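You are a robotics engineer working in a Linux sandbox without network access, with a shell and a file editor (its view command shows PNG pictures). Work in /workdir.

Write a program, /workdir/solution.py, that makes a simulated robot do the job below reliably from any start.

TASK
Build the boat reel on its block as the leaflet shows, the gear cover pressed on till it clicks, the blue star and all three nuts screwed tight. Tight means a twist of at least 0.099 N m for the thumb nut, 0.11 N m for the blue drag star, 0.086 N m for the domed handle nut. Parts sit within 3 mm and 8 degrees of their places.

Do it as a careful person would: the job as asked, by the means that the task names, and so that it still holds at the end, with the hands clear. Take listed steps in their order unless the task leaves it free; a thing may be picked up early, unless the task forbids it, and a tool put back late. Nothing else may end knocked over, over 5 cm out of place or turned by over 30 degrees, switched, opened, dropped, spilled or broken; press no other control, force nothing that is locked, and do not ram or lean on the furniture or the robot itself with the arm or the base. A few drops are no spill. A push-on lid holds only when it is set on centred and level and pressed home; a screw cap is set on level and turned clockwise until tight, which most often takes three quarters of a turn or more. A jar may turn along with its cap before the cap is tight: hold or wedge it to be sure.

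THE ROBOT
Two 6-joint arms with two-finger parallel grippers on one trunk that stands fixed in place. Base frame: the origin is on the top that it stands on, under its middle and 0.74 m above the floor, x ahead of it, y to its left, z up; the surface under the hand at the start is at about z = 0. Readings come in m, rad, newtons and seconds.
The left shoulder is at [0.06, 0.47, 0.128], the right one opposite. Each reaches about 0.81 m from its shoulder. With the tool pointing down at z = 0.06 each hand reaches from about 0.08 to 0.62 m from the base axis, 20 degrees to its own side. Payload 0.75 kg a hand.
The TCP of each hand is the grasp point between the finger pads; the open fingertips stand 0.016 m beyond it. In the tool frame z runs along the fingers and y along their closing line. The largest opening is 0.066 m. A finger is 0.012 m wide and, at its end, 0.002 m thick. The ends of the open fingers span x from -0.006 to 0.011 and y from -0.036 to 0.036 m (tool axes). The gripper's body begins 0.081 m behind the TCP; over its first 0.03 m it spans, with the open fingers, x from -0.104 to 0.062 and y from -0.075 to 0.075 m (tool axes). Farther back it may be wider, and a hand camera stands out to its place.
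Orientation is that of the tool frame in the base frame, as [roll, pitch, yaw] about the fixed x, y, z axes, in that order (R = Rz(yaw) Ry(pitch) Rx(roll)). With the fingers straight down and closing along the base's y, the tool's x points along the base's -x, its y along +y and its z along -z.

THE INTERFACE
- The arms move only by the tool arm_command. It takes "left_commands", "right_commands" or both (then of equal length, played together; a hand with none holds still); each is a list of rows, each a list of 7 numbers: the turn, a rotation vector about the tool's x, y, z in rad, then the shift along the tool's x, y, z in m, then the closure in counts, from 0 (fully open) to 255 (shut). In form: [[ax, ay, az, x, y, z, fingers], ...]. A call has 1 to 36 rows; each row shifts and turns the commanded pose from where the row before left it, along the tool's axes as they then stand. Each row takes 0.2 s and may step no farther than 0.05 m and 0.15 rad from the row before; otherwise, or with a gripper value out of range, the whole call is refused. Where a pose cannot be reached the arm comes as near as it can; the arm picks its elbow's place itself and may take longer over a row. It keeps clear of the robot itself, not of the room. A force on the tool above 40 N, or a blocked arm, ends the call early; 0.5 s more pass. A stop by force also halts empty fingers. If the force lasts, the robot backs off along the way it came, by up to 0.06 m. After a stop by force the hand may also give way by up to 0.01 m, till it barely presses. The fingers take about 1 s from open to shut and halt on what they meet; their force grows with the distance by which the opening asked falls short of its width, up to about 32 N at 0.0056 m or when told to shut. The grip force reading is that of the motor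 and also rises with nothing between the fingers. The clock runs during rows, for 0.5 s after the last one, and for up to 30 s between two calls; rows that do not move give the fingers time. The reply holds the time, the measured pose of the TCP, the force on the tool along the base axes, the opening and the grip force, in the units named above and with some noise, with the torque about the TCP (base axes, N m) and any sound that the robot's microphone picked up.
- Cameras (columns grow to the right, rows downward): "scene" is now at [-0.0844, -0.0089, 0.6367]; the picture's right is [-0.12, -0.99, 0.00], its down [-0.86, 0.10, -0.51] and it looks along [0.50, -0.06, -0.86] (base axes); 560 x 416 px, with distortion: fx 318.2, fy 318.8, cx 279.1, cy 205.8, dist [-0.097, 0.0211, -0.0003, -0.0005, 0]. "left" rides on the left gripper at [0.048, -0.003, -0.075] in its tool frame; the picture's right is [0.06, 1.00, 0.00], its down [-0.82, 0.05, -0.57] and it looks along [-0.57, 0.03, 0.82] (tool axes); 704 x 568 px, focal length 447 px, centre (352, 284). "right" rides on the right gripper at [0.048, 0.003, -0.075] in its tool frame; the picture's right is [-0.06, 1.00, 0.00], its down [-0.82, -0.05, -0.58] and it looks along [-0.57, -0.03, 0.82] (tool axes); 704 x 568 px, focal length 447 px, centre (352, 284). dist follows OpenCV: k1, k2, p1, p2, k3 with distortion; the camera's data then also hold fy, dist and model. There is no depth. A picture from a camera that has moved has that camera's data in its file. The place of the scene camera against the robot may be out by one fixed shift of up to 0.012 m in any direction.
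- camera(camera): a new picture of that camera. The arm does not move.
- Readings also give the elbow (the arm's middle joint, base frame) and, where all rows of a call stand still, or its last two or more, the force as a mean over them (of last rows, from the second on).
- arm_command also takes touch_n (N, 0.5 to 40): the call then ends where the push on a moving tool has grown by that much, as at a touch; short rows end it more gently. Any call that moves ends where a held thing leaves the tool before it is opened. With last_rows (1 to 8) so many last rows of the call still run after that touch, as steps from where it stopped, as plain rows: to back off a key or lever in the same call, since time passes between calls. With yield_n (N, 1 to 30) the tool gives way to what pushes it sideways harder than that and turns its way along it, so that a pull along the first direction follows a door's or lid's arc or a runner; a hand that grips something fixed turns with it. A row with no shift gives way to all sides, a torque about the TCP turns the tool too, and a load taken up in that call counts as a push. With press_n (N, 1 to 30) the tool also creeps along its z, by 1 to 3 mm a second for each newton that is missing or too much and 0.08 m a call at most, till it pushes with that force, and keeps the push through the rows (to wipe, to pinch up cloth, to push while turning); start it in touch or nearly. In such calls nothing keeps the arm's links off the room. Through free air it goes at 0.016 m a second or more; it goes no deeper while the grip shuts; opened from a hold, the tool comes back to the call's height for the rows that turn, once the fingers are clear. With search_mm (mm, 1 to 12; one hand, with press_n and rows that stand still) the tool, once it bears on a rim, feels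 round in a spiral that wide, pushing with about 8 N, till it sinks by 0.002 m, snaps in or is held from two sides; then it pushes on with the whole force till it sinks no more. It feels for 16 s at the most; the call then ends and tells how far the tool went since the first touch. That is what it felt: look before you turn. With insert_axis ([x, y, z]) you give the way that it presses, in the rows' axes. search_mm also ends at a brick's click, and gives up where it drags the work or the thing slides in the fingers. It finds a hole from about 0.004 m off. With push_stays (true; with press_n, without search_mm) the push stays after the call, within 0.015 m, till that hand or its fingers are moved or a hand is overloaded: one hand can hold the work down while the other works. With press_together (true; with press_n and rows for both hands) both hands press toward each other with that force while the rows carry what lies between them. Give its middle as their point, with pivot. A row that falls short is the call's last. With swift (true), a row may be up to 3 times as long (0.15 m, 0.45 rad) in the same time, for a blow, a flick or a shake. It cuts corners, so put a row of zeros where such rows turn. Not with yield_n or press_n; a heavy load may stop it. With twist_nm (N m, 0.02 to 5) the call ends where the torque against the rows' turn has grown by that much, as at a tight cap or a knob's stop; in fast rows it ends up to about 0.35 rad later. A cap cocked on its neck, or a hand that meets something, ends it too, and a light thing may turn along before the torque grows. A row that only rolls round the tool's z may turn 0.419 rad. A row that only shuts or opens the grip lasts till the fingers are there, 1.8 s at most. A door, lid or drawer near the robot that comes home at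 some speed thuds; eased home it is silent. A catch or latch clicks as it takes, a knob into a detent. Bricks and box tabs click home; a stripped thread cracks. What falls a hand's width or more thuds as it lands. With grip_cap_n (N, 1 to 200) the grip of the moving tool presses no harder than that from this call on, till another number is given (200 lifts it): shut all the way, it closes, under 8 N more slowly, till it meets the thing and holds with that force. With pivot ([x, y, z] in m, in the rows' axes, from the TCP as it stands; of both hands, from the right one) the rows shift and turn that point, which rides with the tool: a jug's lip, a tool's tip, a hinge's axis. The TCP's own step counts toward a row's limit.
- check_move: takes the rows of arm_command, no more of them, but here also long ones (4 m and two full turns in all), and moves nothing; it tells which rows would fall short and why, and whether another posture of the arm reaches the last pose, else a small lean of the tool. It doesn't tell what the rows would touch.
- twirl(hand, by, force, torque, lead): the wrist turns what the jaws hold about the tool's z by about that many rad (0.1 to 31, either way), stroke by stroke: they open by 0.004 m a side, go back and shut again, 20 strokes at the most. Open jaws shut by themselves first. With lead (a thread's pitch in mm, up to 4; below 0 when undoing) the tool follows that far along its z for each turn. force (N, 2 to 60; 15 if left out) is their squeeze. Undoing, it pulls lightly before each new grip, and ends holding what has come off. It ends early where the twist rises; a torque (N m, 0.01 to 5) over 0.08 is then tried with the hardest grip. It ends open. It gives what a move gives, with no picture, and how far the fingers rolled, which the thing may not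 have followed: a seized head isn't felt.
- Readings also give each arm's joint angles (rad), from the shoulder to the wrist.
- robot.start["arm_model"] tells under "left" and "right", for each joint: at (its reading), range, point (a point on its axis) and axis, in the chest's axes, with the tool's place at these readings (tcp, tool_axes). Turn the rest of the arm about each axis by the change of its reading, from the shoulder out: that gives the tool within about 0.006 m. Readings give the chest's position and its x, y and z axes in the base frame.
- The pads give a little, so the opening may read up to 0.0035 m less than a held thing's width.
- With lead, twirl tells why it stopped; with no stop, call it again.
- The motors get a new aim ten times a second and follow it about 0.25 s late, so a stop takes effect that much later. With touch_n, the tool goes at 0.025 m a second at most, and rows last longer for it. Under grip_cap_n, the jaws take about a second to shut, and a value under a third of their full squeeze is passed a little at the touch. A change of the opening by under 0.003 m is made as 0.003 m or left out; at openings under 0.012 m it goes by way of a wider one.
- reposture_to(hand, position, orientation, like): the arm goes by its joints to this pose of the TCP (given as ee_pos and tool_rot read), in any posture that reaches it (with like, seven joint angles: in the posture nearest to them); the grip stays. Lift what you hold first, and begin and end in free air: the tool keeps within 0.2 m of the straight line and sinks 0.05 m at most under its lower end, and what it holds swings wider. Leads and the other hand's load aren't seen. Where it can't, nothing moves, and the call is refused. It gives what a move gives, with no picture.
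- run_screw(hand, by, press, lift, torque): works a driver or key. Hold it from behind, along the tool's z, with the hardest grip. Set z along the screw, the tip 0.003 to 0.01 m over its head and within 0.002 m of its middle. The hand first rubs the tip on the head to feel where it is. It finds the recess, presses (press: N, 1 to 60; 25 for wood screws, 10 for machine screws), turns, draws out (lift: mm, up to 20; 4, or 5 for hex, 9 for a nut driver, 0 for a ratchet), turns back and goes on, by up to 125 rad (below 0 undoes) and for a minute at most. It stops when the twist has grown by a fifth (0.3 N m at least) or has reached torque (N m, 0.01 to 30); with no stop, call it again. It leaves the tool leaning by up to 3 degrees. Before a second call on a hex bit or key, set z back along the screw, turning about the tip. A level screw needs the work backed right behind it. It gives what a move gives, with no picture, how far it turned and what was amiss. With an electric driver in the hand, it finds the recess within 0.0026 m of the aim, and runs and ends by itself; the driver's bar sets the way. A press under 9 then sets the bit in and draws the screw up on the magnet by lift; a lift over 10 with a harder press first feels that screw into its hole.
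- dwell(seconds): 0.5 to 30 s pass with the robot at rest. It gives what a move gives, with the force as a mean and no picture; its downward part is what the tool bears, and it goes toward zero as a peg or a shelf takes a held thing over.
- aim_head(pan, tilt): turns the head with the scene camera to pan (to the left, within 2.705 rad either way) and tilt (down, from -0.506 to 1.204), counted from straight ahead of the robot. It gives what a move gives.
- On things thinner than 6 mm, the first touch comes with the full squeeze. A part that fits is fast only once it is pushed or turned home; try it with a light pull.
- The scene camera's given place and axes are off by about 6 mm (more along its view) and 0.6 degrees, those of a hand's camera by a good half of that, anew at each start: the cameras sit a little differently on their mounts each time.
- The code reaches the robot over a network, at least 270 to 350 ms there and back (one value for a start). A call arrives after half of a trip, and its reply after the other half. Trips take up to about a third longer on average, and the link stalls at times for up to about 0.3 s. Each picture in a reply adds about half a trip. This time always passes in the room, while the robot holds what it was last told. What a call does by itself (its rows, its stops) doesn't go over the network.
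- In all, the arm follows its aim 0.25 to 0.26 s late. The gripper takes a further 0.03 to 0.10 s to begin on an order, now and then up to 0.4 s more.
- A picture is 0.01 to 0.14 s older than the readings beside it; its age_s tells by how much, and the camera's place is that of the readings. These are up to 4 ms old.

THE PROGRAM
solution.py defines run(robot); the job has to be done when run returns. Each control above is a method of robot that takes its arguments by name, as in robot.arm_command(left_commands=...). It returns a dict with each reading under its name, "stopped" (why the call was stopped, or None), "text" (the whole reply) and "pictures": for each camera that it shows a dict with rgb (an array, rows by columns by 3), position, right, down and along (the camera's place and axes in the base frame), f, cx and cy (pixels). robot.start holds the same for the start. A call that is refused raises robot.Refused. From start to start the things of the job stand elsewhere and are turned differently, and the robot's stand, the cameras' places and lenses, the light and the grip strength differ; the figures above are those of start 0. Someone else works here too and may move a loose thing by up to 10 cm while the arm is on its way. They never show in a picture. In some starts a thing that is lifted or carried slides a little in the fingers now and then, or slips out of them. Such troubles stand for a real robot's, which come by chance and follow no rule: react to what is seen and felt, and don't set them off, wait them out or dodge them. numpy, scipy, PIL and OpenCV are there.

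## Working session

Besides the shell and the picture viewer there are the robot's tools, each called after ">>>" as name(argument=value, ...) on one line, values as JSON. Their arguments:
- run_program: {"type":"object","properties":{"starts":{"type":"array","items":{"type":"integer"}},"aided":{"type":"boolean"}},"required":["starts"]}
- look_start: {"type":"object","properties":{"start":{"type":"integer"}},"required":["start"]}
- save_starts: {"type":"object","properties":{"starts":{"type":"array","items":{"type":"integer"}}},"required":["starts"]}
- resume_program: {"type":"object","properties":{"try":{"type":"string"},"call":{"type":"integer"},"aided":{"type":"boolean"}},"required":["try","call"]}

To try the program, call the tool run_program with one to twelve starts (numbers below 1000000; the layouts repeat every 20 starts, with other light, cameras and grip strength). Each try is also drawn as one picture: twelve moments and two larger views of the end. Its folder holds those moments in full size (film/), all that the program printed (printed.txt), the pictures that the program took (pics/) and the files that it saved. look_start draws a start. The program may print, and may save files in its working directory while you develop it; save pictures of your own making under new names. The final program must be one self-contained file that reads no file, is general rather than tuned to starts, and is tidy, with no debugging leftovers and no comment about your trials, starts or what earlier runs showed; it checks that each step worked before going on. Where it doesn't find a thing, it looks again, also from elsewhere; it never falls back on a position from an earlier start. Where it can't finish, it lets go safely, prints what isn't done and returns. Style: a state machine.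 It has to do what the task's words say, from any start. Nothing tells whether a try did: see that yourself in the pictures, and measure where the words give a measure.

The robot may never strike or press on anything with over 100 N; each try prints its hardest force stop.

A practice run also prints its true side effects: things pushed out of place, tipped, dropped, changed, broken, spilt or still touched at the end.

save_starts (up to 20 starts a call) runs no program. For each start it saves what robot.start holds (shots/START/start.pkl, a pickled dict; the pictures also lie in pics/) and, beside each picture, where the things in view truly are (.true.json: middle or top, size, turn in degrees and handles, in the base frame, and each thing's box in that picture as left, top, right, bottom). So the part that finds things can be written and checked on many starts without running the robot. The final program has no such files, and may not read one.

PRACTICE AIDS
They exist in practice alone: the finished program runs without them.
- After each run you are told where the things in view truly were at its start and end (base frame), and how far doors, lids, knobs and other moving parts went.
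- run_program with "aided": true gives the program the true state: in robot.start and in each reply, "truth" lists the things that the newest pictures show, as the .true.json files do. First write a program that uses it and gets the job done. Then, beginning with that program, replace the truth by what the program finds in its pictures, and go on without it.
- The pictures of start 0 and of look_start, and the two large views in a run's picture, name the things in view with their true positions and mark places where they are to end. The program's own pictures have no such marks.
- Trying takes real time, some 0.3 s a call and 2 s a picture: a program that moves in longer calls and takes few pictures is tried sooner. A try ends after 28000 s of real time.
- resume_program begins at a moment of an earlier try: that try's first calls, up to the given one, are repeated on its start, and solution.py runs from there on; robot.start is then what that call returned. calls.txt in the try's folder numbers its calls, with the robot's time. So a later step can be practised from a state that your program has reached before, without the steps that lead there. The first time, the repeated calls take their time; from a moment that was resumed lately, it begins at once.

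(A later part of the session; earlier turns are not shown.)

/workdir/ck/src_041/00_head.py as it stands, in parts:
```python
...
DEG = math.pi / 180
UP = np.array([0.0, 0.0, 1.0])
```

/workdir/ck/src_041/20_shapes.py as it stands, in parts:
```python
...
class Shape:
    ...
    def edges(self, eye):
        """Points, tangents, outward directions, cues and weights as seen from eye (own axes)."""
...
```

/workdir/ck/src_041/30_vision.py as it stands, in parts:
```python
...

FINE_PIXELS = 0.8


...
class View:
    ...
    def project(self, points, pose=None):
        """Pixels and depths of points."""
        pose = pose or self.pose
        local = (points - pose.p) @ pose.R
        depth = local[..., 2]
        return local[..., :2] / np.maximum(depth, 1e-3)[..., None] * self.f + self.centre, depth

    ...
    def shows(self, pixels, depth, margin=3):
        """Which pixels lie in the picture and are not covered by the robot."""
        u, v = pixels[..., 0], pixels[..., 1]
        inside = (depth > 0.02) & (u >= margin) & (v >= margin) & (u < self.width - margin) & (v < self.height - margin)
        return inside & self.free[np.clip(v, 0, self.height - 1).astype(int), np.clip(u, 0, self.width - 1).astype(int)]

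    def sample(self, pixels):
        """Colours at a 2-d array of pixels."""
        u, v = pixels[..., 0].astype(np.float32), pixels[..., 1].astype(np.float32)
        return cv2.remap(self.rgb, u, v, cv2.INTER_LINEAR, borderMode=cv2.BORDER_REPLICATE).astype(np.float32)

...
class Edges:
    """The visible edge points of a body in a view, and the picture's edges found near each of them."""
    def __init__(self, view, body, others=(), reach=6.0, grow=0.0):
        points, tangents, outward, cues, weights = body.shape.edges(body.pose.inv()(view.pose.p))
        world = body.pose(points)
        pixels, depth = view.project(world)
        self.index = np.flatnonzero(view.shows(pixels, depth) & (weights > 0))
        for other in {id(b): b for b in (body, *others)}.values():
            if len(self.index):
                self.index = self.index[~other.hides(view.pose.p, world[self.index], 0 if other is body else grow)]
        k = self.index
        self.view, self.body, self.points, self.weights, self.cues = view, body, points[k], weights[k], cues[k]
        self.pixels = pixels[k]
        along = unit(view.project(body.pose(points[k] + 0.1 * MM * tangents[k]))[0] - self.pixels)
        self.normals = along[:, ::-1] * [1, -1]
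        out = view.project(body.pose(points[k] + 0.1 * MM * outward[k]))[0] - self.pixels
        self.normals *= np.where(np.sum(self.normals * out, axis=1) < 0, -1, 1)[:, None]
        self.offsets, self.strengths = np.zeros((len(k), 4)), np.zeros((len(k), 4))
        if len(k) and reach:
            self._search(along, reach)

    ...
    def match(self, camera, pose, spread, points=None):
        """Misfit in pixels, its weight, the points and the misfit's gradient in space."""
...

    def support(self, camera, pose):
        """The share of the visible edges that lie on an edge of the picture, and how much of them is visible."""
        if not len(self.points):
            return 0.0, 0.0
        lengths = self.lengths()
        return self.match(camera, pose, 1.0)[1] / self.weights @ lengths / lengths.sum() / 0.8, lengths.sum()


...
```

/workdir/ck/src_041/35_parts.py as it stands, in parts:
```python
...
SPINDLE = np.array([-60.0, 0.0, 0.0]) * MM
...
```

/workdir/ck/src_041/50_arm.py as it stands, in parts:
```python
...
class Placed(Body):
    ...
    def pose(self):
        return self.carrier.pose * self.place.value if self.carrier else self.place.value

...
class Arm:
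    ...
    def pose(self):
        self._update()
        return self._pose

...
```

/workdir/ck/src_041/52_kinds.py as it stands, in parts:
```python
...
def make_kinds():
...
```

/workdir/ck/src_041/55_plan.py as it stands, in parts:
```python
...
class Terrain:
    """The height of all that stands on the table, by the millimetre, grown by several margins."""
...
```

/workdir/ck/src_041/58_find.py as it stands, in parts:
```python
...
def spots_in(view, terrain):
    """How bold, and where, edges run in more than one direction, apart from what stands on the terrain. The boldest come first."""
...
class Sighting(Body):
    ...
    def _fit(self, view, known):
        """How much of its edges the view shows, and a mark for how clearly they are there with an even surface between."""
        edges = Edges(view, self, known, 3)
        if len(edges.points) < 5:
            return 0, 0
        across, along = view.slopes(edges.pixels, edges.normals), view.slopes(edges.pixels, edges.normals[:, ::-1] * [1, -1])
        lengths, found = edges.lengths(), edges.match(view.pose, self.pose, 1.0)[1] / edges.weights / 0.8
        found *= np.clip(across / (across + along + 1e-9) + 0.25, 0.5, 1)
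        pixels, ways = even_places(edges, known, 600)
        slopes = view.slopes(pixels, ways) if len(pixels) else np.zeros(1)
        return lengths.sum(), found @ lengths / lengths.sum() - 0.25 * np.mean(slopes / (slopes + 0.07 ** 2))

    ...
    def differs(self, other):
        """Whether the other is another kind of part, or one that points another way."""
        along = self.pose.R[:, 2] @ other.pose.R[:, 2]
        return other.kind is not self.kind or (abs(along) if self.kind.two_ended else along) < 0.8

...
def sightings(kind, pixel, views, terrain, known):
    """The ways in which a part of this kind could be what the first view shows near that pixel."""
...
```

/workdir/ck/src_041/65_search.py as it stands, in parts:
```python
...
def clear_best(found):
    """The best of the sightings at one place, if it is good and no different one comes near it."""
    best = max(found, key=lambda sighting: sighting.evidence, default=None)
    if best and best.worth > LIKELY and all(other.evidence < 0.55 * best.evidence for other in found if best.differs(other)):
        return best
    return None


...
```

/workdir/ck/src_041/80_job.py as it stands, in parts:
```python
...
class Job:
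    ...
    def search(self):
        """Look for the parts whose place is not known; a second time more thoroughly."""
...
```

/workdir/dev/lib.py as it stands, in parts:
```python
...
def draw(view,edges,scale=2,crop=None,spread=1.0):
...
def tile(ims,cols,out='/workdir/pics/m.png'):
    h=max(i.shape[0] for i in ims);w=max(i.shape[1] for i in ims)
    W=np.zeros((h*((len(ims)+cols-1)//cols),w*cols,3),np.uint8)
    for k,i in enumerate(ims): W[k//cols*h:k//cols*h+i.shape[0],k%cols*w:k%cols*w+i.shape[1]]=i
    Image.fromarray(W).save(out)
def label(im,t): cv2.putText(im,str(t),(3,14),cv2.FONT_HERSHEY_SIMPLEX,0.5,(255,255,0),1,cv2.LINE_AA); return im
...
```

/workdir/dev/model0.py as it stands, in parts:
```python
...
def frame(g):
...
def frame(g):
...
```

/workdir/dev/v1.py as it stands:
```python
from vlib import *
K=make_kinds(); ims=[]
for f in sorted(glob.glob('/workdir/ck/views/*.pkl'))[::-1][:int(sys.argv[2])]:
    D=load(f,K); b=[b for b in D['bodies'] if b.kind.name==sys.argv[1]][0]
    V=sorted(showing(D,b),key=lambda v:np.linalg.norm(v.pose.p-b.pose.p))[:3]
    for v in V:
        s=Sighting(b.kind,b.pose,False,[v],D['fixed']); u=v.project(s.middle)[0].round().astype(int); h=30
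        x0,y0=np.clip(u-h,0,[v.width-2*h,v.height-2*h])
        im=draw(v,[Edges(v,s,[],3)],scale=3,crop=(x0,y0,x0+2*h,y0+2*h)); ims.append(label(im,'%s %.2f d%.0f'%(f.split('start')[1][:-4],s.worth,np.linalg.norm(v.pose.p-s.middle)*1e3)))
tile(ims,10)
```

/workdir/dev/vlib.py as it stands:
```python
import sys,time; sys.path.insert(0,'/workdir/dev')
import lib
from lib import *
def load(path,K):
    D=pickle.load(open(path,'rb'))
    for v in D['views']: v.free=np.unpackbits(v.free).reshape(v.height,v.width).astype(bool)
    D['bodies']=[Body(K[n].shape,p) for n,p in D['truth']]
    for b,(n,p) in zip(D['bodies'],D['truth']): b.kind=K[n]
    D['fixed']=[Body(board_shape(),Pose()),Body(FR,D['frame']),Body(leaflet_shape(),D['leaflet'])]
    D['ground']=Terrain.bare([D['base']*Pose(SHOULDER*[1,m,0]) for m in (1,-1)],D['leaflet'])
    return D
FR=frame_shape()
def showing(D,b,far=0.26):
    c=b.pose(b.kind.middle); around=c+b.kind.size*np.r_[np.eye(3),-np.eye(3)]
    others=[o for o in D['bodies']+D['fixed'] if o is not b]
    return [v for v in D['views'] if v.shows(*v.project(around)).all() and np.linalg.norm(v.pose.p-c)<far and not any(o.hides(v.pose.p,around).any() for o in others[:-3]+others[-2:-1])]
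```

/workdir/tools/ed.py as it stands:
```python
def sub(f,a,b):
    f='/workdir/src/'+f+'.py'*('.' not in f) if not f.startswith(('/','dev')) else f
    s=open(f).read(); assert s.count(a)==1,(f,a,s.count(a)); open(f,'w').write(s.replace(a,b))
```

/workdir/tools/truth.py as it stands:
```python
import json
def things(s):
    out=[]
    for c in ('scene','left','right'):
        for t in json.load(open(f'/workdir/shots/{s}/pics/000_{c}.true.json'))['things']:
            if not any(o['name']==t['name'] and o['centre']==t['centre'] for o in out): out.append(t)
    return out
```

View /workdir/pics/m.png

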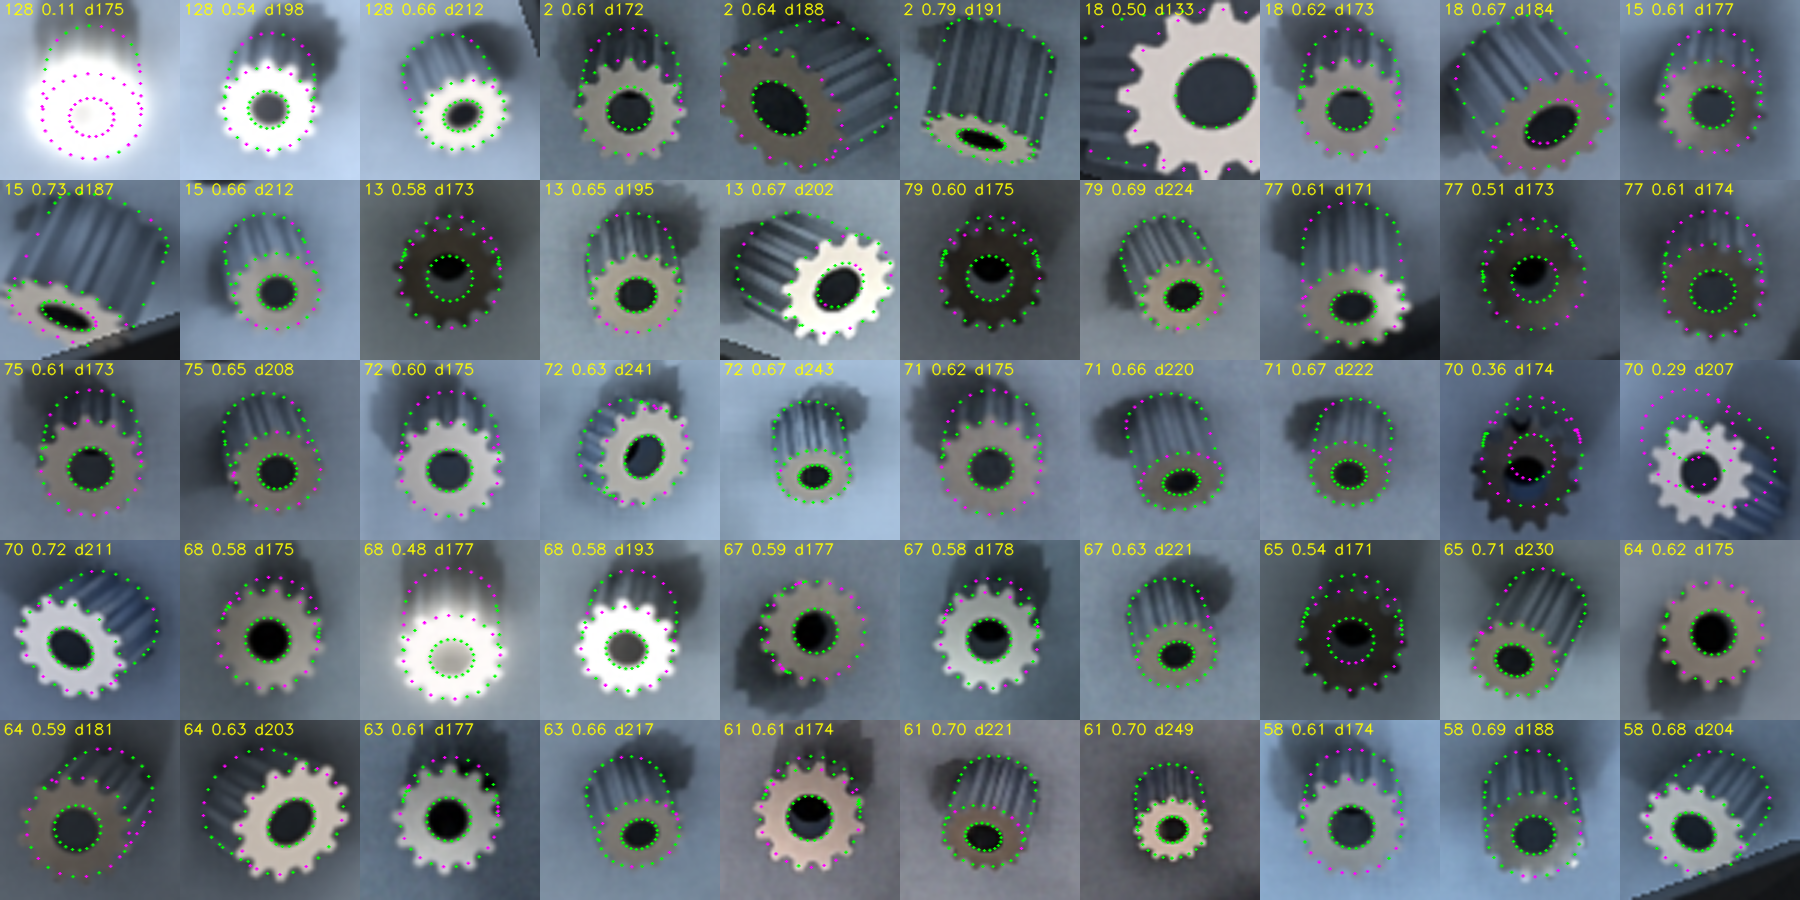

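```bash
cd /workdir; python - <<'E'
import re,glob,collections,numpy as np
np.set_printoptions(precision=2,suppress=True,linewidth=200)
W=collections.defaultdict(list); S=collections.defaultdict(list)
for f in glob.glob('runs/03[2-7]_start*/log.txt')+glob.glob('runs/040*/log.txt'):
    for l in open(f):
        m=re.match(r'  note .*?: (\w+) ([a-z ]+)@\[(.*?)\] t(\d+) w([\d.]+) e([-\d.]+)',l)
        if m and float(m[5])>.5: W[m[2],'lying' if 60<int(m[4])<120 else 'flip' if int(m[4])>120 else 'up'].append(float(m[5]))
        m=re.search(r'(held|free) (\w+) \[.*?\] sup ([\d.]+)/(\d+)',l)
        if m and int(m[4])>8: S[m[2],m[1]].append(float(m[3]))
for k in sorted(W): print(k,len(W[k]),np.sort(W[k])[:5],'median %.2f'%np.median(W[k]))
for k in sorted(S): print(k,len(S[k]),np.percentile(S[k],[0,1,3,10,50]))
E
```

```text
('black disc', 'up') 51 [0.55 0.66 0.75 0.77 0.77] median 0.80
('crank', 'up') 52 [0.6  0.6  0.63 0.63 0.63] median 0.72
('domed nut', 'up') 45 [0.61 0.67 0.68 0.69 0.69] median 0.73
('drag star', 'up') 50 [0.56 0.84 0.85 0.85 0.85] median 0.88
('gear cover', 'up') 49 [0.67 0.69 0.7  0.74 0.79] median 0.92
('main gear', 'up') 62 [0.53 0.54 0.54 0.54 0.54] median 0.76
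('pinion', 'up') 46 [0.59 0.61 0.61 0.61 0.62] median 0.66
('side plate', 'up') 42 [0.66 0.81 0.82 0.85 0.86] median 0.88
('sleeve', 'lying') 2 [0.87 0.87] median 0.87
('sleeve', 'up') 40 [0.61 0.73 0.78 0.8  0.81] median 0.84
('spool', 'up') 51 [0.62 0.65 0.8  0.8  0.8 ] median 0.89
('steel disc', 'up') 44 [0.93 0.94 0.94 0.95 0.95] median 0.96
('thumb nut', 'flip') 11 [0.68 0.71 0.72 0.73 0.74] median 0.74
('thumb nut', 'lying') 12 [0.66 0.69 0.71 0.71 0.73] median 0.74
('thumb nut', 'up') 66 [0.72 0.74 0.75 0.77 0.78] median 0.84
('black_disc', 'free') 160 [0.7  0.72 0.75 0.8  0.93]
('black_disc', 'held') 280 [0.1  0.46 0.54 0.63 0.88]
('crank', 'free') 153 [0.34 0.69 0.73 0.75 0.8 ]
('crank', 'held') 206 [0.22 0.28 0.48 0.68 0.73]
('domed_nut', 'free') 526 [0.03 0.67 0.71 0.8  0.88]
('domed_nut', 'held') 210 [0.61 0.65 0.67 0.79 0.9 ]
('drag_star', 'free') 460 [0.28 0.79 0.86 0.89 0.93]
('drag_star', 'held') 226 [0.41 0.47 0.8  0.85 0.91]
('gear_cover', 'free') 218 [0.44 0.66 0.78 0.86 0.97]
('gear_cover', 'held') 312 [0.37 0.49 0.75 0.87 0.97]
('main_gear', 'free') 139 [0.59 0.6  0.61 0.65 0.76]
('main_gear', 'held') 242 [0.24 0.48 0.66 0.71 0.78]
('pinion', 'free') 164 [0.53 0.56 0.58 0.62 0.7 ]
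('pinion', 'held') 244 [0.22 0.4  0.55 0.67 0.79]
('side_plate', 'free') 146 [0.61 0.64 0.75 0.84 0.9 ]
('side_plate', 'held') 233 [0.22 0.39 0.67 0.81 0.86]
('sleeve', 'free') 153 [0.29 0.84 0.86 0.89 0.93]
('sleeve', 'held') 232 [0.82 0.84 0.86 0.88 0.92]
('spool', 'free') 176 [0.4  0.8  0.81 0.83 0.88]
('spool', 'held') 251 [0.59 0.8  0.81 0.83 0.87]
('steel_disc', 'free') 148 [0.72 0.83 0.87 0.9  0.95]
('steel_disc', 'held') 230 [0.78 0.8  0.81 0.85 0.91]
('thumb_nut', 'free') 1304 [0.06 0.51 0.75 0.82 0.88]
('thumb_nut', 'held') 611 [0.53 0.71 0.74 0.8  0.87]
```

```bash
cd /workdir; grep -E "note.*: \w+ (main gear|crank|black disc|drag star|domed nut|spool)@[^|]* w0\.(4|5|6[0-5])" runs/03[2-7]_start*/log.txt runs/040*/log.txt | cut -c6-190; python dev/v1.py crank 8; cp pics/m.png pics/m1.png; sed -n 120,140p src/35_parts.py
```

```text
032_start20/log.txt:  note t=1782 look 181: follow main gear@[-63. -30.  97.] t0 w0.58 e3.2 | 
032_start20/log.txt:  note t=1873 look 194: follow main gear@[-63. -30.  97.] t0 w0.56 e2.9 | 
032_start20/log.txt:  note t=1917 look 201: follow main gear@[-63. -30.  97.] t0 w0.57 e2.8 | 
032_start20/log.txt:  note t=1949 look 205: follow main gear@[-63. -30.  98.] t0 w0.55 e2.5 | 
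032_start20/log.txt:  note t=2790 look 307: follow main gear@[-63. -30.  98.] t0 w0.55 e2.5 | 
032_start20/log.txt:  note t=2812 look 310: follow main gear@[-63. -30.  97.] t0 w0.54 e2.2 | 
032_start20/log.txt:  note t=2874 look 319: follow main gear@[-63. -30.  98.] t0 w0.54 e2.2 | 
032_start20/log.txt:  note t=2925 look 326: follow main gear@[-63. -30.  99.] t4 w0.54 e2.4 | 
032_start20/log.txt:  note t=2954 look 330: follow main gear@[-63. -30.  98.] t2 w0.55 e2.7 | 
032_start20/log.txt:  note t=3865 look 451: follow main gear@[-63. -30.  98.] t5 w0.57 e3.0 | 
032_start20/log.txt:  note t=3915 look 458: follow main gear@[-63. -30.  97.] t1 w0.57 e3.1 | 
032_start20/log.txt:  note t=3941 look 462: follow main gear@[-63. -30.  98.] t0 w0.57 e2.9 | 
032_start20/log.txt:  note t=3972 look 467: follow main gear@[-63. -30.  99.] t5 w0.58 e3.3 | 
032_start20/log.txt:  note t=4838 look 573: follow main gear@[-63. -30.  98.] t0 w0.50 e1.3 | 
032_start20/log.txt:  note t=5721 look 690: follow main gear@[-63. -30.  97.] t0 w0.54 e2.2 | 
032_start20/log.txt:  note t=5866 look 715: follow main gear@[-63. -30.  99.] t1 w0.57 e3.1 | 
032_start20/log.txt:  note t=6736 look 810: follow main gear@[-63. -30.  99.] t5 w0.56 e2.7 | 
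032_start20/log.txt:  note t=6772 look 815: follow main gear@[-63. -30.  98.] t1 w0.53 e1.9 | 
032_start20/log.txt:  note t=6809 look 821: follow main gear@[-63. -30.  99.] t5 w0.58 e3.3 | 
032_start20/log.txt:  note t=7058 look 867: follow main gear@[-63. -30.  97.] t0 w0.55 e2.4 | 
032_start20/log.txt:  note t=7856 look 961: follow main gear@[-63. -30.  97.] t0 w0.44 e-0.3 | 
032_start20/log.txt:  note t=7923 look 974: follow main gear@[-63. -30.  98.] t3 w0.57 e2.9 | 
032_start20/log.txt:  note t=8762 look 1070: follow main gear@[-63. -30.  97.] t0 w0.55 e2.7 | 
032_start22/log.txt:  note t=136 look 12: expect crank@[  80. -150.   33.] t0 w0.63 e7.1 | 
032_start22/log.txt:  note t=6339 look 718: expect crank@[  81. -149.   34.] t3 w0.60 e13.0 | 
032_start28/log.txt:  note t=159 look 16: follow domed nut@[   7. -166.   20.] t0 w0.61 e2.8 | sleeve@[   8. -166.   22.] t0 w0.47 e0.4 | 
032_start28/log.txt:  note t=3898 look 445: expect drag star@[-51. -13. 133.] t10 w0.56 e9.2 | 
034_start42/log.txt:  note t=1796 look 199: expect crank@[  80. -149.   34.] t5 w0.60 e13.5 | 
034_start49/log.txt:  note t=183 look 16: follow spool@[110. 253.  36.] t22 w0.62 e7.8 | gear cover@[113. 249.  27.] t29 w0.25 e-17.3 | 
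036_start57/log.txt:  note t=1258 look 127: expect black disc@[-59. -24. 134.] t25 w0.55 e4.6 | 
037_start65/log.txt:  note t=136 look 12: expect crank@[  80. -150.   33.] t0 w0.63 e7.2 | 
037_start67/log.txt:  note t=1821 look 193: expect crank@[  78. -150.   35.] t7 w0.49 e3.6 | 
037_start75/log.txt:  note t=205 look 20: follow spool@[-79. 247.  34.] t0 w0.65 e16.0 | 
037_start77/log.txt:  note t=136 look 12: expect crank@[  80. -150.   33.] t0 w0.63 e7.3 | 
        for side in (1, -1):
            shape.segment([side * 8.86, 0, 4], [side * 6.8, end * 33.6, 4], [side, 0, 0], count=12)
    return shape


def domed_nut_shape():
    shape = Shape().cylinder(0, 0, 7.8, 0, 9.8, BRASS, 4).cylinder(0, 0, 5, 9.8, 12.8)
    return shape.ring(0, 0, 7.8, 9.8, BRASS, 32).ring(0, 0, 7.8, 0.2, count=24)
```

```bash
cd /workdir; cat > dev/v2.py <<'E'
"""Scores of true and false sightings of the small parts, at the parts and at spots on the frame."""
from vlib import *
K=make_kinds(); small=[K[n] for n in ('pinion','thumb nut','sleeve','domed nut')]; out=[]
for f in sorted(glob.glob('/workdir/ck/views/*.pkl'))[int(sys.argv[2])::2]:
    if '040_' in f: continue
    D=load(f,K); s=f.split('/')[-1][:-4]; stood=[b for b in D['bodies'] if b.kind.stand]; known=D['fixed']+stood; ter=Terrain(D['ground'],[D['fixed'][1]]+stood)
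    for b in D['bodies']:
        if b.kind not in small: continue
        c=b.pose(b.kind.middle); V=sorted(showing(D,b,.3),key=lambda v:np.linalg.norm(v.pose.p-c))
        if len(V)<2 or np.linalg.norm(V[0].pose.p-c)>.2: continue
        for vs in ([V[0],V[-1]],[V[1],V[0],V[-1]])[:1+(len(V)>2 and b.kind.name=='pinion')]:
            F=[x for k in small for x in sightings(k,vs[0].project(c)[0]+[1,-1],vs,ter,known)]
            ok=lambda x:x.kind is b.kind and np.linalg.norm(x.middle-c)<.004 and not x.differs(b)
            g=max([x for x in F if ok(x)],key=lambda x:x.evidence,default=None); w=max([x for x in F if not ok(x)],key=lambda x:x.evidence,default=None)
            out.append((s,b.kind.name,len(vs),g and (g.worth,g.evidence),w and (w.kind.name,round(w.pose.tilt/DEG),w.worth,w.evidence),bool(clear_best(F)) and ok(clear_best(F))))
    V=sorted(D['views'],key=lambda v:np.linalg.norm(v.project(SPINDLE+.05*UP)[0]-[352,240])/300+np.linalg.norm(v.pose.p-SPINDLE)/.05)[:3]
    bare=Terrain(D['ground'],D['bodies']); ter=Terrain(D['ground'],D['bodies']+[D['fixed'][1]]); known=D['fixed']+D['bodies']
    for a in (0,1):
        for bold,p in spots_in(V[a],bare)[:8]:
            F=sightings(K['pinion'],p,[V[a],V[1-a]],ter,known); w=max(F,key=lambda x:x.worth,default=None)
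            if w: out.append((s,'phantom',2,None,(w.kind.name,round(w.pose.tilt/DEG),w.worth,w.evidence),False))
pickle.dump(out,open(f'/workdir/ck/v2_{sys.argv[1]}_{sys.argv[2]}.pkl','wb'))
E
cat > dev/v3.py <<'E'
import sys,pickle,numpy as np
np.set_printoptions(precision=2,suppress=True,linewidth=200)
R=sum((pickle.load(open(f'/workdir/ck/v2_{sys.argv[1]}_{k}.pkl','rb')) for k in (0,1)),[])
for n in ('pinion','thumb nut','sleeve','domed nut'):
    r=[x for x in R if x[1]==n]; w=np.array([x[3][0] if x[3] else 0 for x in r])
    print(n,len(r),'clear',sum(x[5] for x in r),'worth',np.sort(w)[:8],'median %.2f'%np.median(w),'| wrong:',[(x[0][9:],x[4][0],x[4][1],round(float(x[4][2]),2)) for x in sorted([x for x in r if x[4]],key=lambda x:-x[4][2])[:4]])
    print('   not clear:',[(x[0][9:],x[2],x[3] and np.round(x[3],2).tolist(),x[4] and np.round(x[4][2:],2).tolist()) for x in r if not x[5]])
p=np.array([x[4][2] for x in R if x[1]=='phantom']); print('phantoms',len(p),np.sort(p)[::-1][:10],np.percentile(p,[50,90]))
E
cat > tools/v2.sh <<'E'
export OMP_NUM_THREADS=1 OPENBLAS_NUM_THREADS=1
cd /workdir; python dev/v2.py $1 0 & python dev/v2.py $1 1; wait; python dev/v3.py $1
E
time bash tools/v2.sh base
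```

```text
pinion 73 clear 59 worth [0.   0.   0.   0.   0.   0.4  0.41 0.44] median 0.66 | wrong: [('61', 'pinion', 90, 0.52), ('21', 'pinion', 90, 0.51), ('26', 'thumb nut', 0, 0.5), ('39', 'thumb nut', 90, 0.5)]
   not clear: [('12', 2, [0.59, 1.95], [0.45, 0.02]), ('28', 3, None, [0.4, -0.64]), ('39', 3, [0.59, 2.18], [0.39, -0.7]), ('70', 2, [0.44, -0.21], [0.47, 0.27]), ('70', 3, None, [0.47, 0.39]), ('77', 3, None, [0.43, -0.28]), ('128', 2, None, [0.38, -0.8]), ('128', 3, [0.41, -0.63], [0.38, -0.97]), ('20', 2, None, None), ('20', 3, [0.4, -0.78], [0.28, -2.04]), ('5', 3, [0.57, 1.82], [0.42, -0.45]), ('48', 2, [0.6, 2.56], [0.43, -0.31]), ('68', 2, [0.58, 2.03], [0.42, -0.39]), ('68', 3, [0.55, 1.76], [0.39, -0.83])]
thumb nut 61 clear 51 worth [0.   0.   0.66 0.66 0.7  0.7  0.71 0.73] median 0.81 | wrong: [('24', 'thumb nut', 1, 0.86), ('128', 'thumb nut', 0, 0.84), ('64', 'thumb nut', 1, 0.83), ('12', 'thumb nut', 91, 0.82)]
   not clear: [('12', 2, None, [0.82, 8.6]), ('23', 2, [0.73, 8.5], [0.62, 4.71]), ('28', 2, [0.71, 10.42], [0.68, 6.96]), ('64', 2, [0.78, 13.42], [0.83, 11.17]), ('72', 2, None, [0.75, 9.59]), ('128', 2, [0.66, 6.22], [0.84, 9.11]), ('24', 2, [0.75, 11.72], [0.86, 11.94]), ('30', 2, [0.7, 7.6], [0.61, 4.85]), ('48', 2, [0.78, 9.92], [0.78, 8.03]), ('68', 2, [0.7, 7.44], [0.68, 5.79])]
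sleeve 28 clear 26 worth [0.   0.   0.81 0.81 0.82 0.83 0.83 0.84] median 0.86 | wrong: [('27', 'domed nut', 91, 0.6), ('63', 'domed nut', 90, 0.54), ('26', 'domed nut', 90, 0.52), ('21', 'sleeve', 90, 0.5)]
   not clear: [('57', 2, None, [0.25, -3.09]), ('72', 2, None, None)]
domed nut 35 clear 35 worth [0.65 0.65 0.68 0.69 0.69 0.69 0.69 0.71] median 0.74 | wrong: [('30', 'domed nut', 90, 0.59), ('22', 'domed nut', 90, 0.58), ('70', 'domed nut', 90, 0.58), ('63', 'sleeve', 0, 0.57)]
   not clear: []
phantoms 508 [0.77 0.76 0.76 0.75 0.75 0.75 0.75 0.75 0.75 0.74] [0.5  0.66]
real	4m59.256s
user	9m18.121s
sys	0m4.851s
```

```bash
cd /workdir; grep "CMP" runs/03[2-7]_start*/log.txt runs/04*/log.txt | cut -c6-150 | grep -v 032_start20 | head -30; grep -E "note.*thumb nut@[^|]* t1[0-9][0-9] w0\.[6-9]" runs/03[2-7]_start*/log.txt runs/04*/log.txt | cut -c6-190; python - <<'E'
import sys; sys.path.insert(0,'tools')
from truth import things
for s in range(20): print(s,[round(t['tilt']*57.3) for t in things(s) if t['name']=='thumb nut'],[round(t['tilt']*57.3) for t in things(s) if 'domed' in t['name']],end=' | ')
E
```

```text
032_start12/log.txt:  CMP OFF thumb nut [  6. 286.   7.] [ 1.   0.2 -0.1] 91 5157
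032_start12/log.txt:  CMP OFF black gear cover [  17. -287.   21.] [-1.3 -1.2 -0.3] 20 1203
032_start12/log.txt:  CMP OFF black gear cover [  17. -288.   21.] [ 1.   0.3 -2.9] 25 1146
032_start12/log.txt:  CMP OFF black gear cover [  17. -288.   21.] [ 1.   0.2 -2.9] 25 1146
032_start12/log.txt:  CMP OFF black gear cover [  17. -288.   21.] [ 1.   0.3 -2.9] 25 1146
032_start12/log.txt:  CMP OFF black gear cover [  17. -288.   21.] [ 1.   0.3 -2.9] 25 1146
032_start12/log.txt:  CMP OFF black gear cover [  17. -288.   21.] [ 1.1  0.3 -2.9] 25 1146
032_start12/log.txt:  CMP OFF black gear cover [  17. -288.   21.] [ 1.1  0.3 -2.9] 25 1146
032_start21/log.txt:  CMP OFF thumb nut [ 46. 285.   7.] [0.1 0.  0.2] 90 5157
032_start22/log.txt:  CMP MISSING black drag disc [85. 85. 23.] 0
032_start22/log.txt:  CMP MISSING black drag disc [85. 85. 23.] 0
032_start22/log.txt:  CMP MISSING black drag disc [85. 85. 23.] 0
032_start22/log.txt:  CMP MISSING black drag disc [85. 85. 23.] 0
032_start22/log.txt:  CMP OFF black gear cover [-59. -19. 105.] [-2.2  0.9 -3. ] 2 0
032_start22/log.txt:  CMP OFF black gear cover [-59. -19. 105.] [-2.4  1.  -2.9] 2 0
032_start23/log.txt:  CMP OFF thumb nut [-120.  303.    8.] [-0.   0.1 -0.3] 179 10313
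032_start23/log.txt:  CMP OFF black gear cover [  23. -303.   18.] [0.6 0.1 0.3] 15 802
032_start23/log.txt:  CMP OFF thumb nut [-120.  303.    8.] [-0.   0.1 -0.3] 179 10313
032_start23/log.txt:  CMP OFF black gear cover [  23. -303.   18.] [0.6 0.1 0.3] 15 802
032_start23/log.txt:  CMP OFF thumb nut [-120.  303.    8.] [ 0.5 -0.4 -0.9] 176 10313
032_start23/log.txt:  CMP OFF black gear cover [  23. -303.   18.] [ 0.2 -0.  -0. ] 14 802
032_start23/log.txt:  CMP OFF black gear cover [  23. -303.   18.] [ 0.2 -0.1 -0. ] 14 802
032_start23/log.txt:  CMP OFF black gear cover [  23. -303.   18.] [ 0.2 -0.1 -0. ] 14 802
032_start23/log.txt:  CMP OFF black gear cover [  23. -303.   18.] [ 0.2 -0.1 -0. ] 14 802
032_start24/log.txt:  CMP OFF thumb nut [183.  40.   8.] [-0.6  1.3 -0.3] 178 10313
032_start24/log.txt:  CMP OFF black gear cover [ -69. -283.   22.] [ 0.3 -1.  -0.8] 24 1432
032_start24/log.txt:  CMP OFF thumb nut [183.  40.   8.] [-0.8  0.7 -0.5] 177 10313
032_start24/log.txt:  CMP OFF black gear cover [ -69. -284.   22.] [ 0.  -0.8 -1.1] 26 1375
032_start24/log.txt:  CMP OFF thumb nut [39. 32. 22.] [ 0.3 -0.5 -0.3] 180 10313
032_start24/log.txt:  CMP OFF black gear cover [ -69. -284.   22.] [-0.  -1.6 -1.7] 25 1375
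032_start23/log.txt:  note t=238 look 22: follow thumb nut@[-120.  303.    8.] t179 w0.73 e8.5 | thumb nut@[-119.  303.    7.] t0 w0.62 e4.7 | 
032_start23/log.txt:  note t=798 look 78: expect thumb nut@[-120.  303.    7.] t176 w0.74 e11.3 | 
032_start24/log.txt:  note t=230 look 20: follow thumb nut@[182.  41.   8.] t178 w0.78 e13.1 | thumb nut@[182.  41.   7.] t1 w0.88 e12.7 | 
032_start24/log.txt:  note t=875 look 91: expect thumb nut@[182.  41.   8.] t177 w0.79 e14.0 | 
032_start24/log.txt:  note t=952 look 102: follow thumb nut@[39. 32. 22.] t180 w0.68 e8.2 | thumb nut@[39. 31. 21.] t0 w0.55 e3.1 | 
032_start28/log.txt:  note t=281 look 31: follow thumb nut@[-180.  223.    8.] t180 w0.72 e10.6 | thumb nut@[-181.  223.    7.] t1 w0.68 e7.0 | 
032_start28/log.txt:  note t=772 look 84: follow thumb nut@[36. 33. 22.] t179 w0.75 e11.7 | thumb nut@[36. 34. 21.] t1 w0.63 e5.9 | 
034_start48/log.txt:  note t=239 look 24: follow thumb nut@[-180.  223.    7.] t179 w0.76 e12.3 | thumb nut@[-180.  223.    7.] t0 w0.71 e7.8 | 
037_start63/log.txt:  note t=238 look 24: follow thumb nut@[-120.  303.    8.] t180 w0.74 e8.9 | thumb nut@[-120.  303.    7.] t0 w0.63 e4.9 | 
037_start64/log.txt:  note t=219 look 20: follow thumb nut@[182.  41.   8.] t179 w0.80 e14.1 | thumb nut@[182.  41.   7.] t1 w0.85 e12.0 | 
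037_start68/log.txt:  note t=279 look 31: follow thumb nut@[-180.  223.    7.] t180 w0.71 e10.3 | thumb nut@[-181.  222.    7.] t0 w0.71 e7.7 | 
040_start13/log.txt:  note t=176 look 18: follow thumb nut@[123.  24.  21.] t0 w0.87 e7.9 | thumb nut@[126.  24.  22.] t180 w0.63 e3.7 | 
042_start128/log.txt:  note t=215 look 23: follow thumb nut@[-180.  223.    7.] t1 w0.76 e7.9 | thumb nut@[-180.  222.    7.] t179 w0.67 e7.0 | 
0 [0, 0] [0] | 1 [5157, 0] [0] | 2 [0, 0] [0] | 3 [0, 10314] [0] | 4 [0, 10314] [0] | 5 [0, 0] [0] | 6 [0, 5157] [0] | 7 [0, 0] [0] | 8 [0, 10314] [0] | 9 [0, 0] [0] | 10 [5157, 0] [0] | 11 [0, 0] [0] | 12 [5157, 0] [0] | 13 [0, 0] [0] | 14 [0, 0] [0] | 15 [0, 0] [0] | 16 [0, 0] [0] | 17 [0, 0] [0] | 18 [0, 0] [0] | 19 [0, 5157] [0] | 
```

```bash
cd /workdir; cat > /tmp/nuts.py <<'E'
import glob,cv2,numpy as np,sys
# picture after the main gear is down shows both nuts: take the pictures of the cover being carried (late in the try)
tiles=[]
for d in sys.argv[1:]:
    num=lambda p:int(p.split('/')[-1].split('_')[0])
    ps=sorted(glob.glob(f'runs/{d}/pics/*.png'),key=num); N=[num(p) for p in ps]; gaps=np.diff(N)
    # screwing = runs of gaps >=7
    runs=[];k=0
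    while k<len(gaps):
        j=k
        while j<len(gaps) and gaps[j]>=6: j+=1
        if j-k>=4 and N[k]>150: runs.append((k,j))
        k=j+1
    for a,b in runs[:2]:
        for i in (a+1,b):
            im=cv2.imread(ps[i])[130:330,252:452]; im=cv2.resize(im,(240,240),interpolation=cv2.INTER_CUBIC); cv2.putText(im,d.split('start')[1]+' '+str(N[i]),(5,22),0,0.7,(0,255,255),2); tiles.append(im)
while len(tiles)%8: tiles.append(tiles[0]*0)
cv2.imwrite('pics/m1.png',np.vstack([np.hstack(tiles[i:i+8]) for i in range(0,len(tiles),8)]))
E
python /tmp/nuts.py 038_start83 038_start84 038_start88 041_start123 041_start124 041_start128
cat > dev/v4.py <<'E'
from vlib import *
K=make_kinds(); ims=[]
for f in sorted(glob.glob('/workdir/ck/views/03*.pkl'))[::4]:
    D=load(f,K)
    V=sorted(D['views'],key=lambda v:np.linalg.norm(v.project(SPINDLE+.05*UP)[0]-[352,240])/300+np.linalg.norm(v.pose.p-SPINDLE)/.05)[:3]
    bare=Terrain(D['ground'],D['bodies']); ter=Terrain(D['ground'],D['bodies']+[D['fixed'][1]]); known=D['fixed']+D['bodies']
    for a in (0,1):
        for bold,p in spots_in(V[a],bare)[:8]:
            F=sightings(K['pinion'],p,[V[a],V[1-a]],ter,known); s=max(F,key=lambda x:x.worth,default=None)
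            if s and s.worth>.6:
                for v in (V[a],V[1-a]):
                    u=v.project(s.middle)[0].round().astype(int); h=45; x0,y0=np.clip(u-h,0,[v.width-2*h,v.height-2*h])
                    ims.append(label(draw(v,[Edges(v,s,known,3)],scale=2,crop=(x0,y0,x0+2*h,y0+2*h)),'%.2f e%.1f t%.0f z%.0f'%(s.worth,s.evidence,s.pose.tilt/DEG,s.middle[2]*1e3)))
tile(ims[:60],10)
E
python dev/v4.py
```

```text
(no output)
```

View /workdir/pics/m1.png

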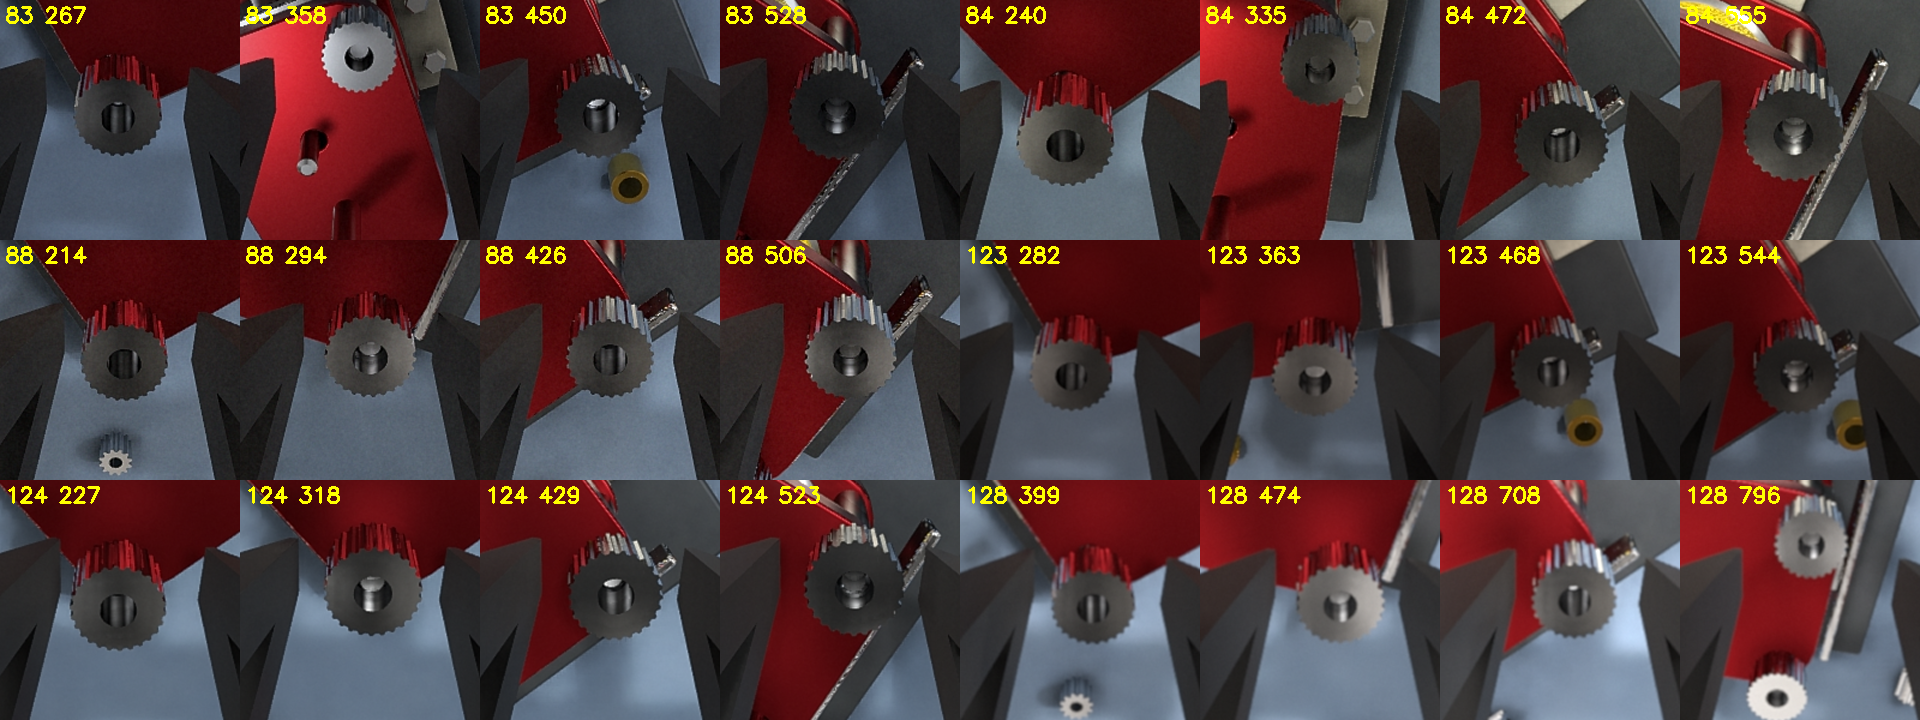

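View /workdir/pics/m.png

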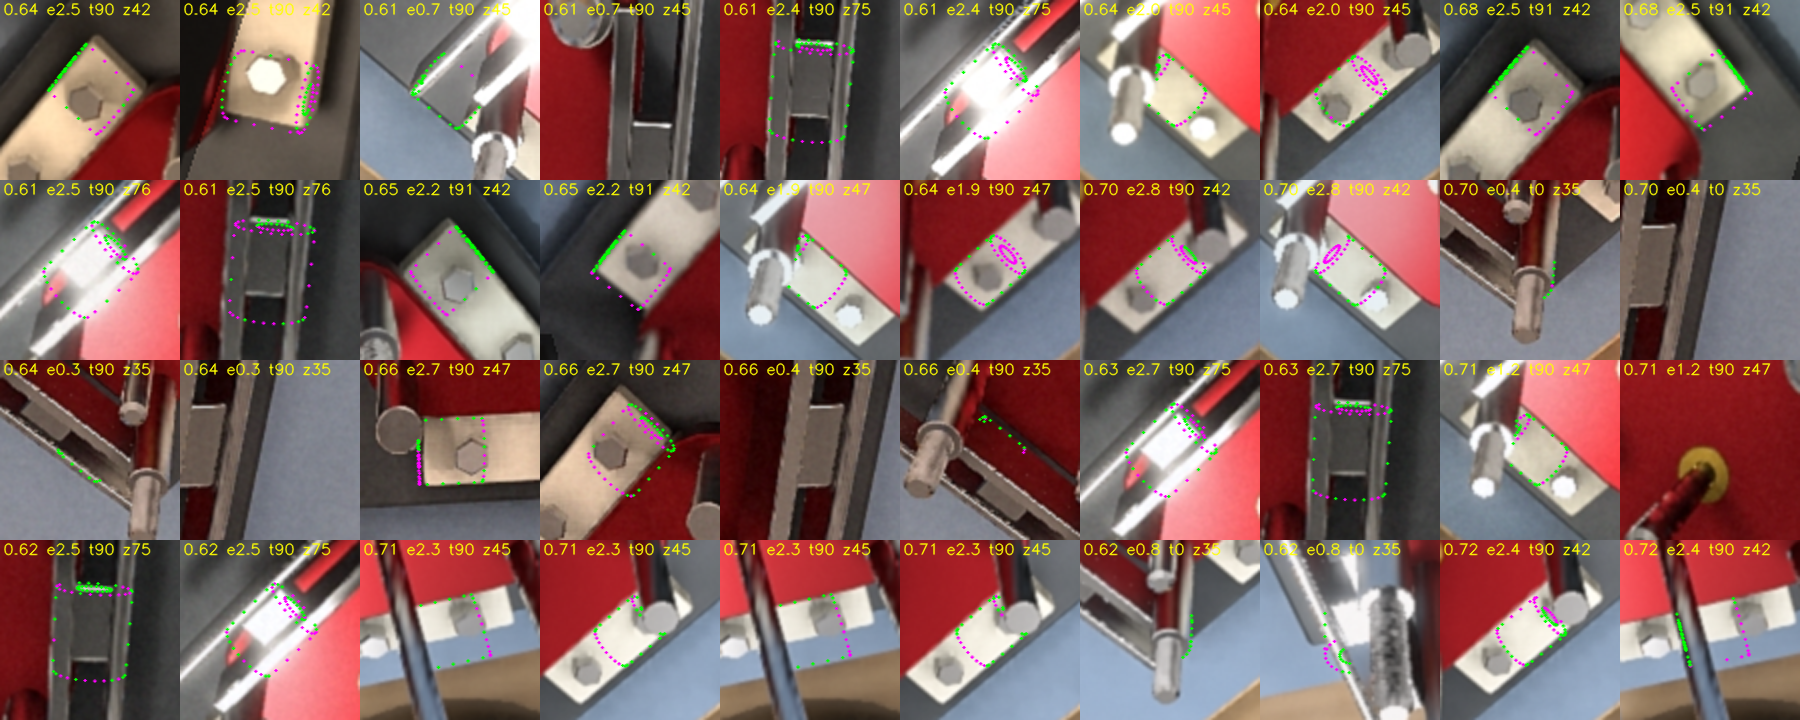

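```bash
cd /workdir; python - <<'E'
import sys; sys.path.insert(0,'tools')
from ed import sub
sub('30_vision.py','''        self.index = np.flatnonzero(view.shows(pixels, depth) & (weights > 0))
''','''        glaring = view.sample(pixels[None])[0].min(axis=1) > GLARE
        self.index = np.flatnonzero(view.shows(pixels, depth) & (weights > 0) & ~glaring)
''')
sub('30_vision.py','FINE_PIXELS = 0.8\n','FINE_PIXELS, GLARE = 0.8, 245\n')
sub('30_vision.py','''    def support(self, camera, pose):''','''    def found(self, camera, pose):
        """For each point: how clearly the picture has an edge there. A toothed edge, which weighs less, gets more leeway."""
        return self.match(camera, pose, np.where(self.weights < 1, 2.2, 1.0)[:, None])[1] / self.weights / 0.8

    def support(self, camera, pose):''')
sub('30_vision.py','''        return self.match(camera, pose, 1.0)[1] / self.weights @ lengths / lengths.sum() / 0.8, lengths.sum()''','''        return self.found(camera, pose) @ lengths / lengths.sum(), lengths.sum()''')
sub('58_find.py','''        lengths, found = edges.lengths(), edges.match(view.pose, self.pose, 1.0)[1] / edges.weights / 0.8
        found *= np.clip(across / (across + along + 1e-9) + 0.25, 0.5, 1)
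''','''        straight = np.clip(across / (across + along + 1e-9) + 0.25, 0.5, 1)
        lengths, found = edges.lengths(), edges.found(view.pose, self.pose) * np.where(edges.weights < 1, 1, straight)
''')
E
grep -n "weight=" src/*.py | grep -v "def "; grep -n "Edges(" src/*.py; sed -i "s/print('phantoms'.*/print('phantoms',len(p),np.sort(p)[::-1][:10],np.percentile(p,[50,90]),'evidence',np.sort([x[4][3] for x in R if x[1]=='phantom'])[::-1][:10]); print('pinion evidence',np.percentile([x[3][1] for x in R if x[1]=='pinion' and x[3]],[5,25,50]))/" dev/v3.py; bash tools/v2.sh a
```

```text
src/35_parts.py:67:    shape = Shape().cylinder(0, 0, 6.3, 0, 13, flank=4).ring(0, 0, 6.2, 13, count=24, weight=0.5)
src/35_parts.py:68:    return shape.ring(0, 0, 2.8, 13.1, count=20, hole=True).ring(0, 0, 2.8, 0, count=20, hole=True).ring(0, 0, 6.2, 0, weight=0.3)
src/35_parts.py:72:    shape = Shape().cylinder(0, 0, 17.6, 0, 9).ring(0, 0, 17.8, 9, BRASS, 48, weight=0.3).ring(0, 0, 17.8, 0, BRASS, 48, weight=0.3)
src/35_parts.py:77:    shape = Shape().cylinder(0, 0, 15.1, 0.5, 3.5).ring(0, 0, 4.25, 3.5, count=20, hole=True, weight=0.3)
src/40_belief.py:70:            found = [Edges(view, body, (*bodies, *others), 2 + 2.5 * spread) for body, spread in zip(bodies, spreads)]
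src/58_find.py:78:        edges = Edges(view, self, known, 3)
src/58_find.py:128:            edges = Edges(view, Body(kind.shape, Pose(view.on_level(pixel, height) - R @ kind.middle, R)), reach=0)
pinion 73 clear 66 worth [0.  0.  0.  0.  0.  0.  0.5 0.6] median 0.81 | wrong: [('70', 'pinion', 0, 0.64), ('61', 'pinion', 90, 0.6), ('21', 'pinion', 90, 0.59), ('28', 'pinion', 0, 0.59)]
   not clear: [('28', 3, None, [0.59, 2.32]), ('70', 3, None, [0.64, 3.7]), ('77', 3, None, [0.52, 0.99]), ('128', 2, None, [0.54, 1.12]), ('20', 2, None, None), ('20', 3, [0.5, 0.81], [0.35, -1.23]), ('68', 3, None, [0.52, 0.86])]
thumb nut 61 clear 49 worth [0.   0.   0.66 0.66 0.7  0.7  0.71 0.73] median 0.81 | wrong: [('24', 'thumb nut', 1, 0.86), ('128', 'thumb nut', 0, 0.84), ('64', 'thumb nut', 1, 0.83), ('12', 'thumb nut', 91, 0.82)]
   not clear: [('12', 2, None, [0.82, 8.6]), ('23', 2, [0.73, 8.5], [0.81, 5.17]), ('28', 2, [0.71, 10.42], [0.68, 6.96]), ('46', 2, [0.74, 6.49], [0.77, 3.96]), ('64', 2, [0.78, 13.42], [0.83, 11.17]), ('70', 2, [0.66, 7.01], [0.74, 4.26]), ('72', 2, None, [0.75, 9.55]), ('128', 2, [0.66, 6.22], [0.84, 9.11]), ('24', 2, [0.75, 11.72], [0.86, 11.94]), ('30', 2, [0.7, 7.6], [0.61, 4.85]), ('48', 2, [0.78, 9.92], [0.78, 8.03]), ('68', 2, [0.7, 7.44], [0.68, 5.79])]
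sleeve 28 clear 26 worth [0.   0.   0.81 0.81 0.82 0.83 0.83 0.84] median 0.86 | wrong: [('27', 'domed nut', 91, 0.6), ('128', 'pinion', 0, 0.55), ('63', 'domed nut', 90, 0.54), ('26', 'domed nut', 90, 0.52)]
   not clear: [('57', 2, None, [0.3, -2.31]), ('72', 2, None, None)]
domed nut 35 clear 35 worth [0.65 0.65 0.68 0.69 0.69 0.69 0.69 0.71] median 0.74 | wrong: [('30', 'domed nut', 90, 0.59), ('22', 'domed nut', 90, 0.58), ('70', 'domed nut', 90, 0.58), ('63', 'sleeve', 0, 0.57)]
   not clear: []
phantoms 508 [0.83 0.82 0.82 0.82 0.82 0.81 0.81 0.81 0.8  0.8 ] [0.58 0.74] evidence [5.45 5.39 5.04 4.96 4.92 4.84 4.81 4.68 4.66 4.6 ]
pinion evidence [3.53 5.15 5.47]
```

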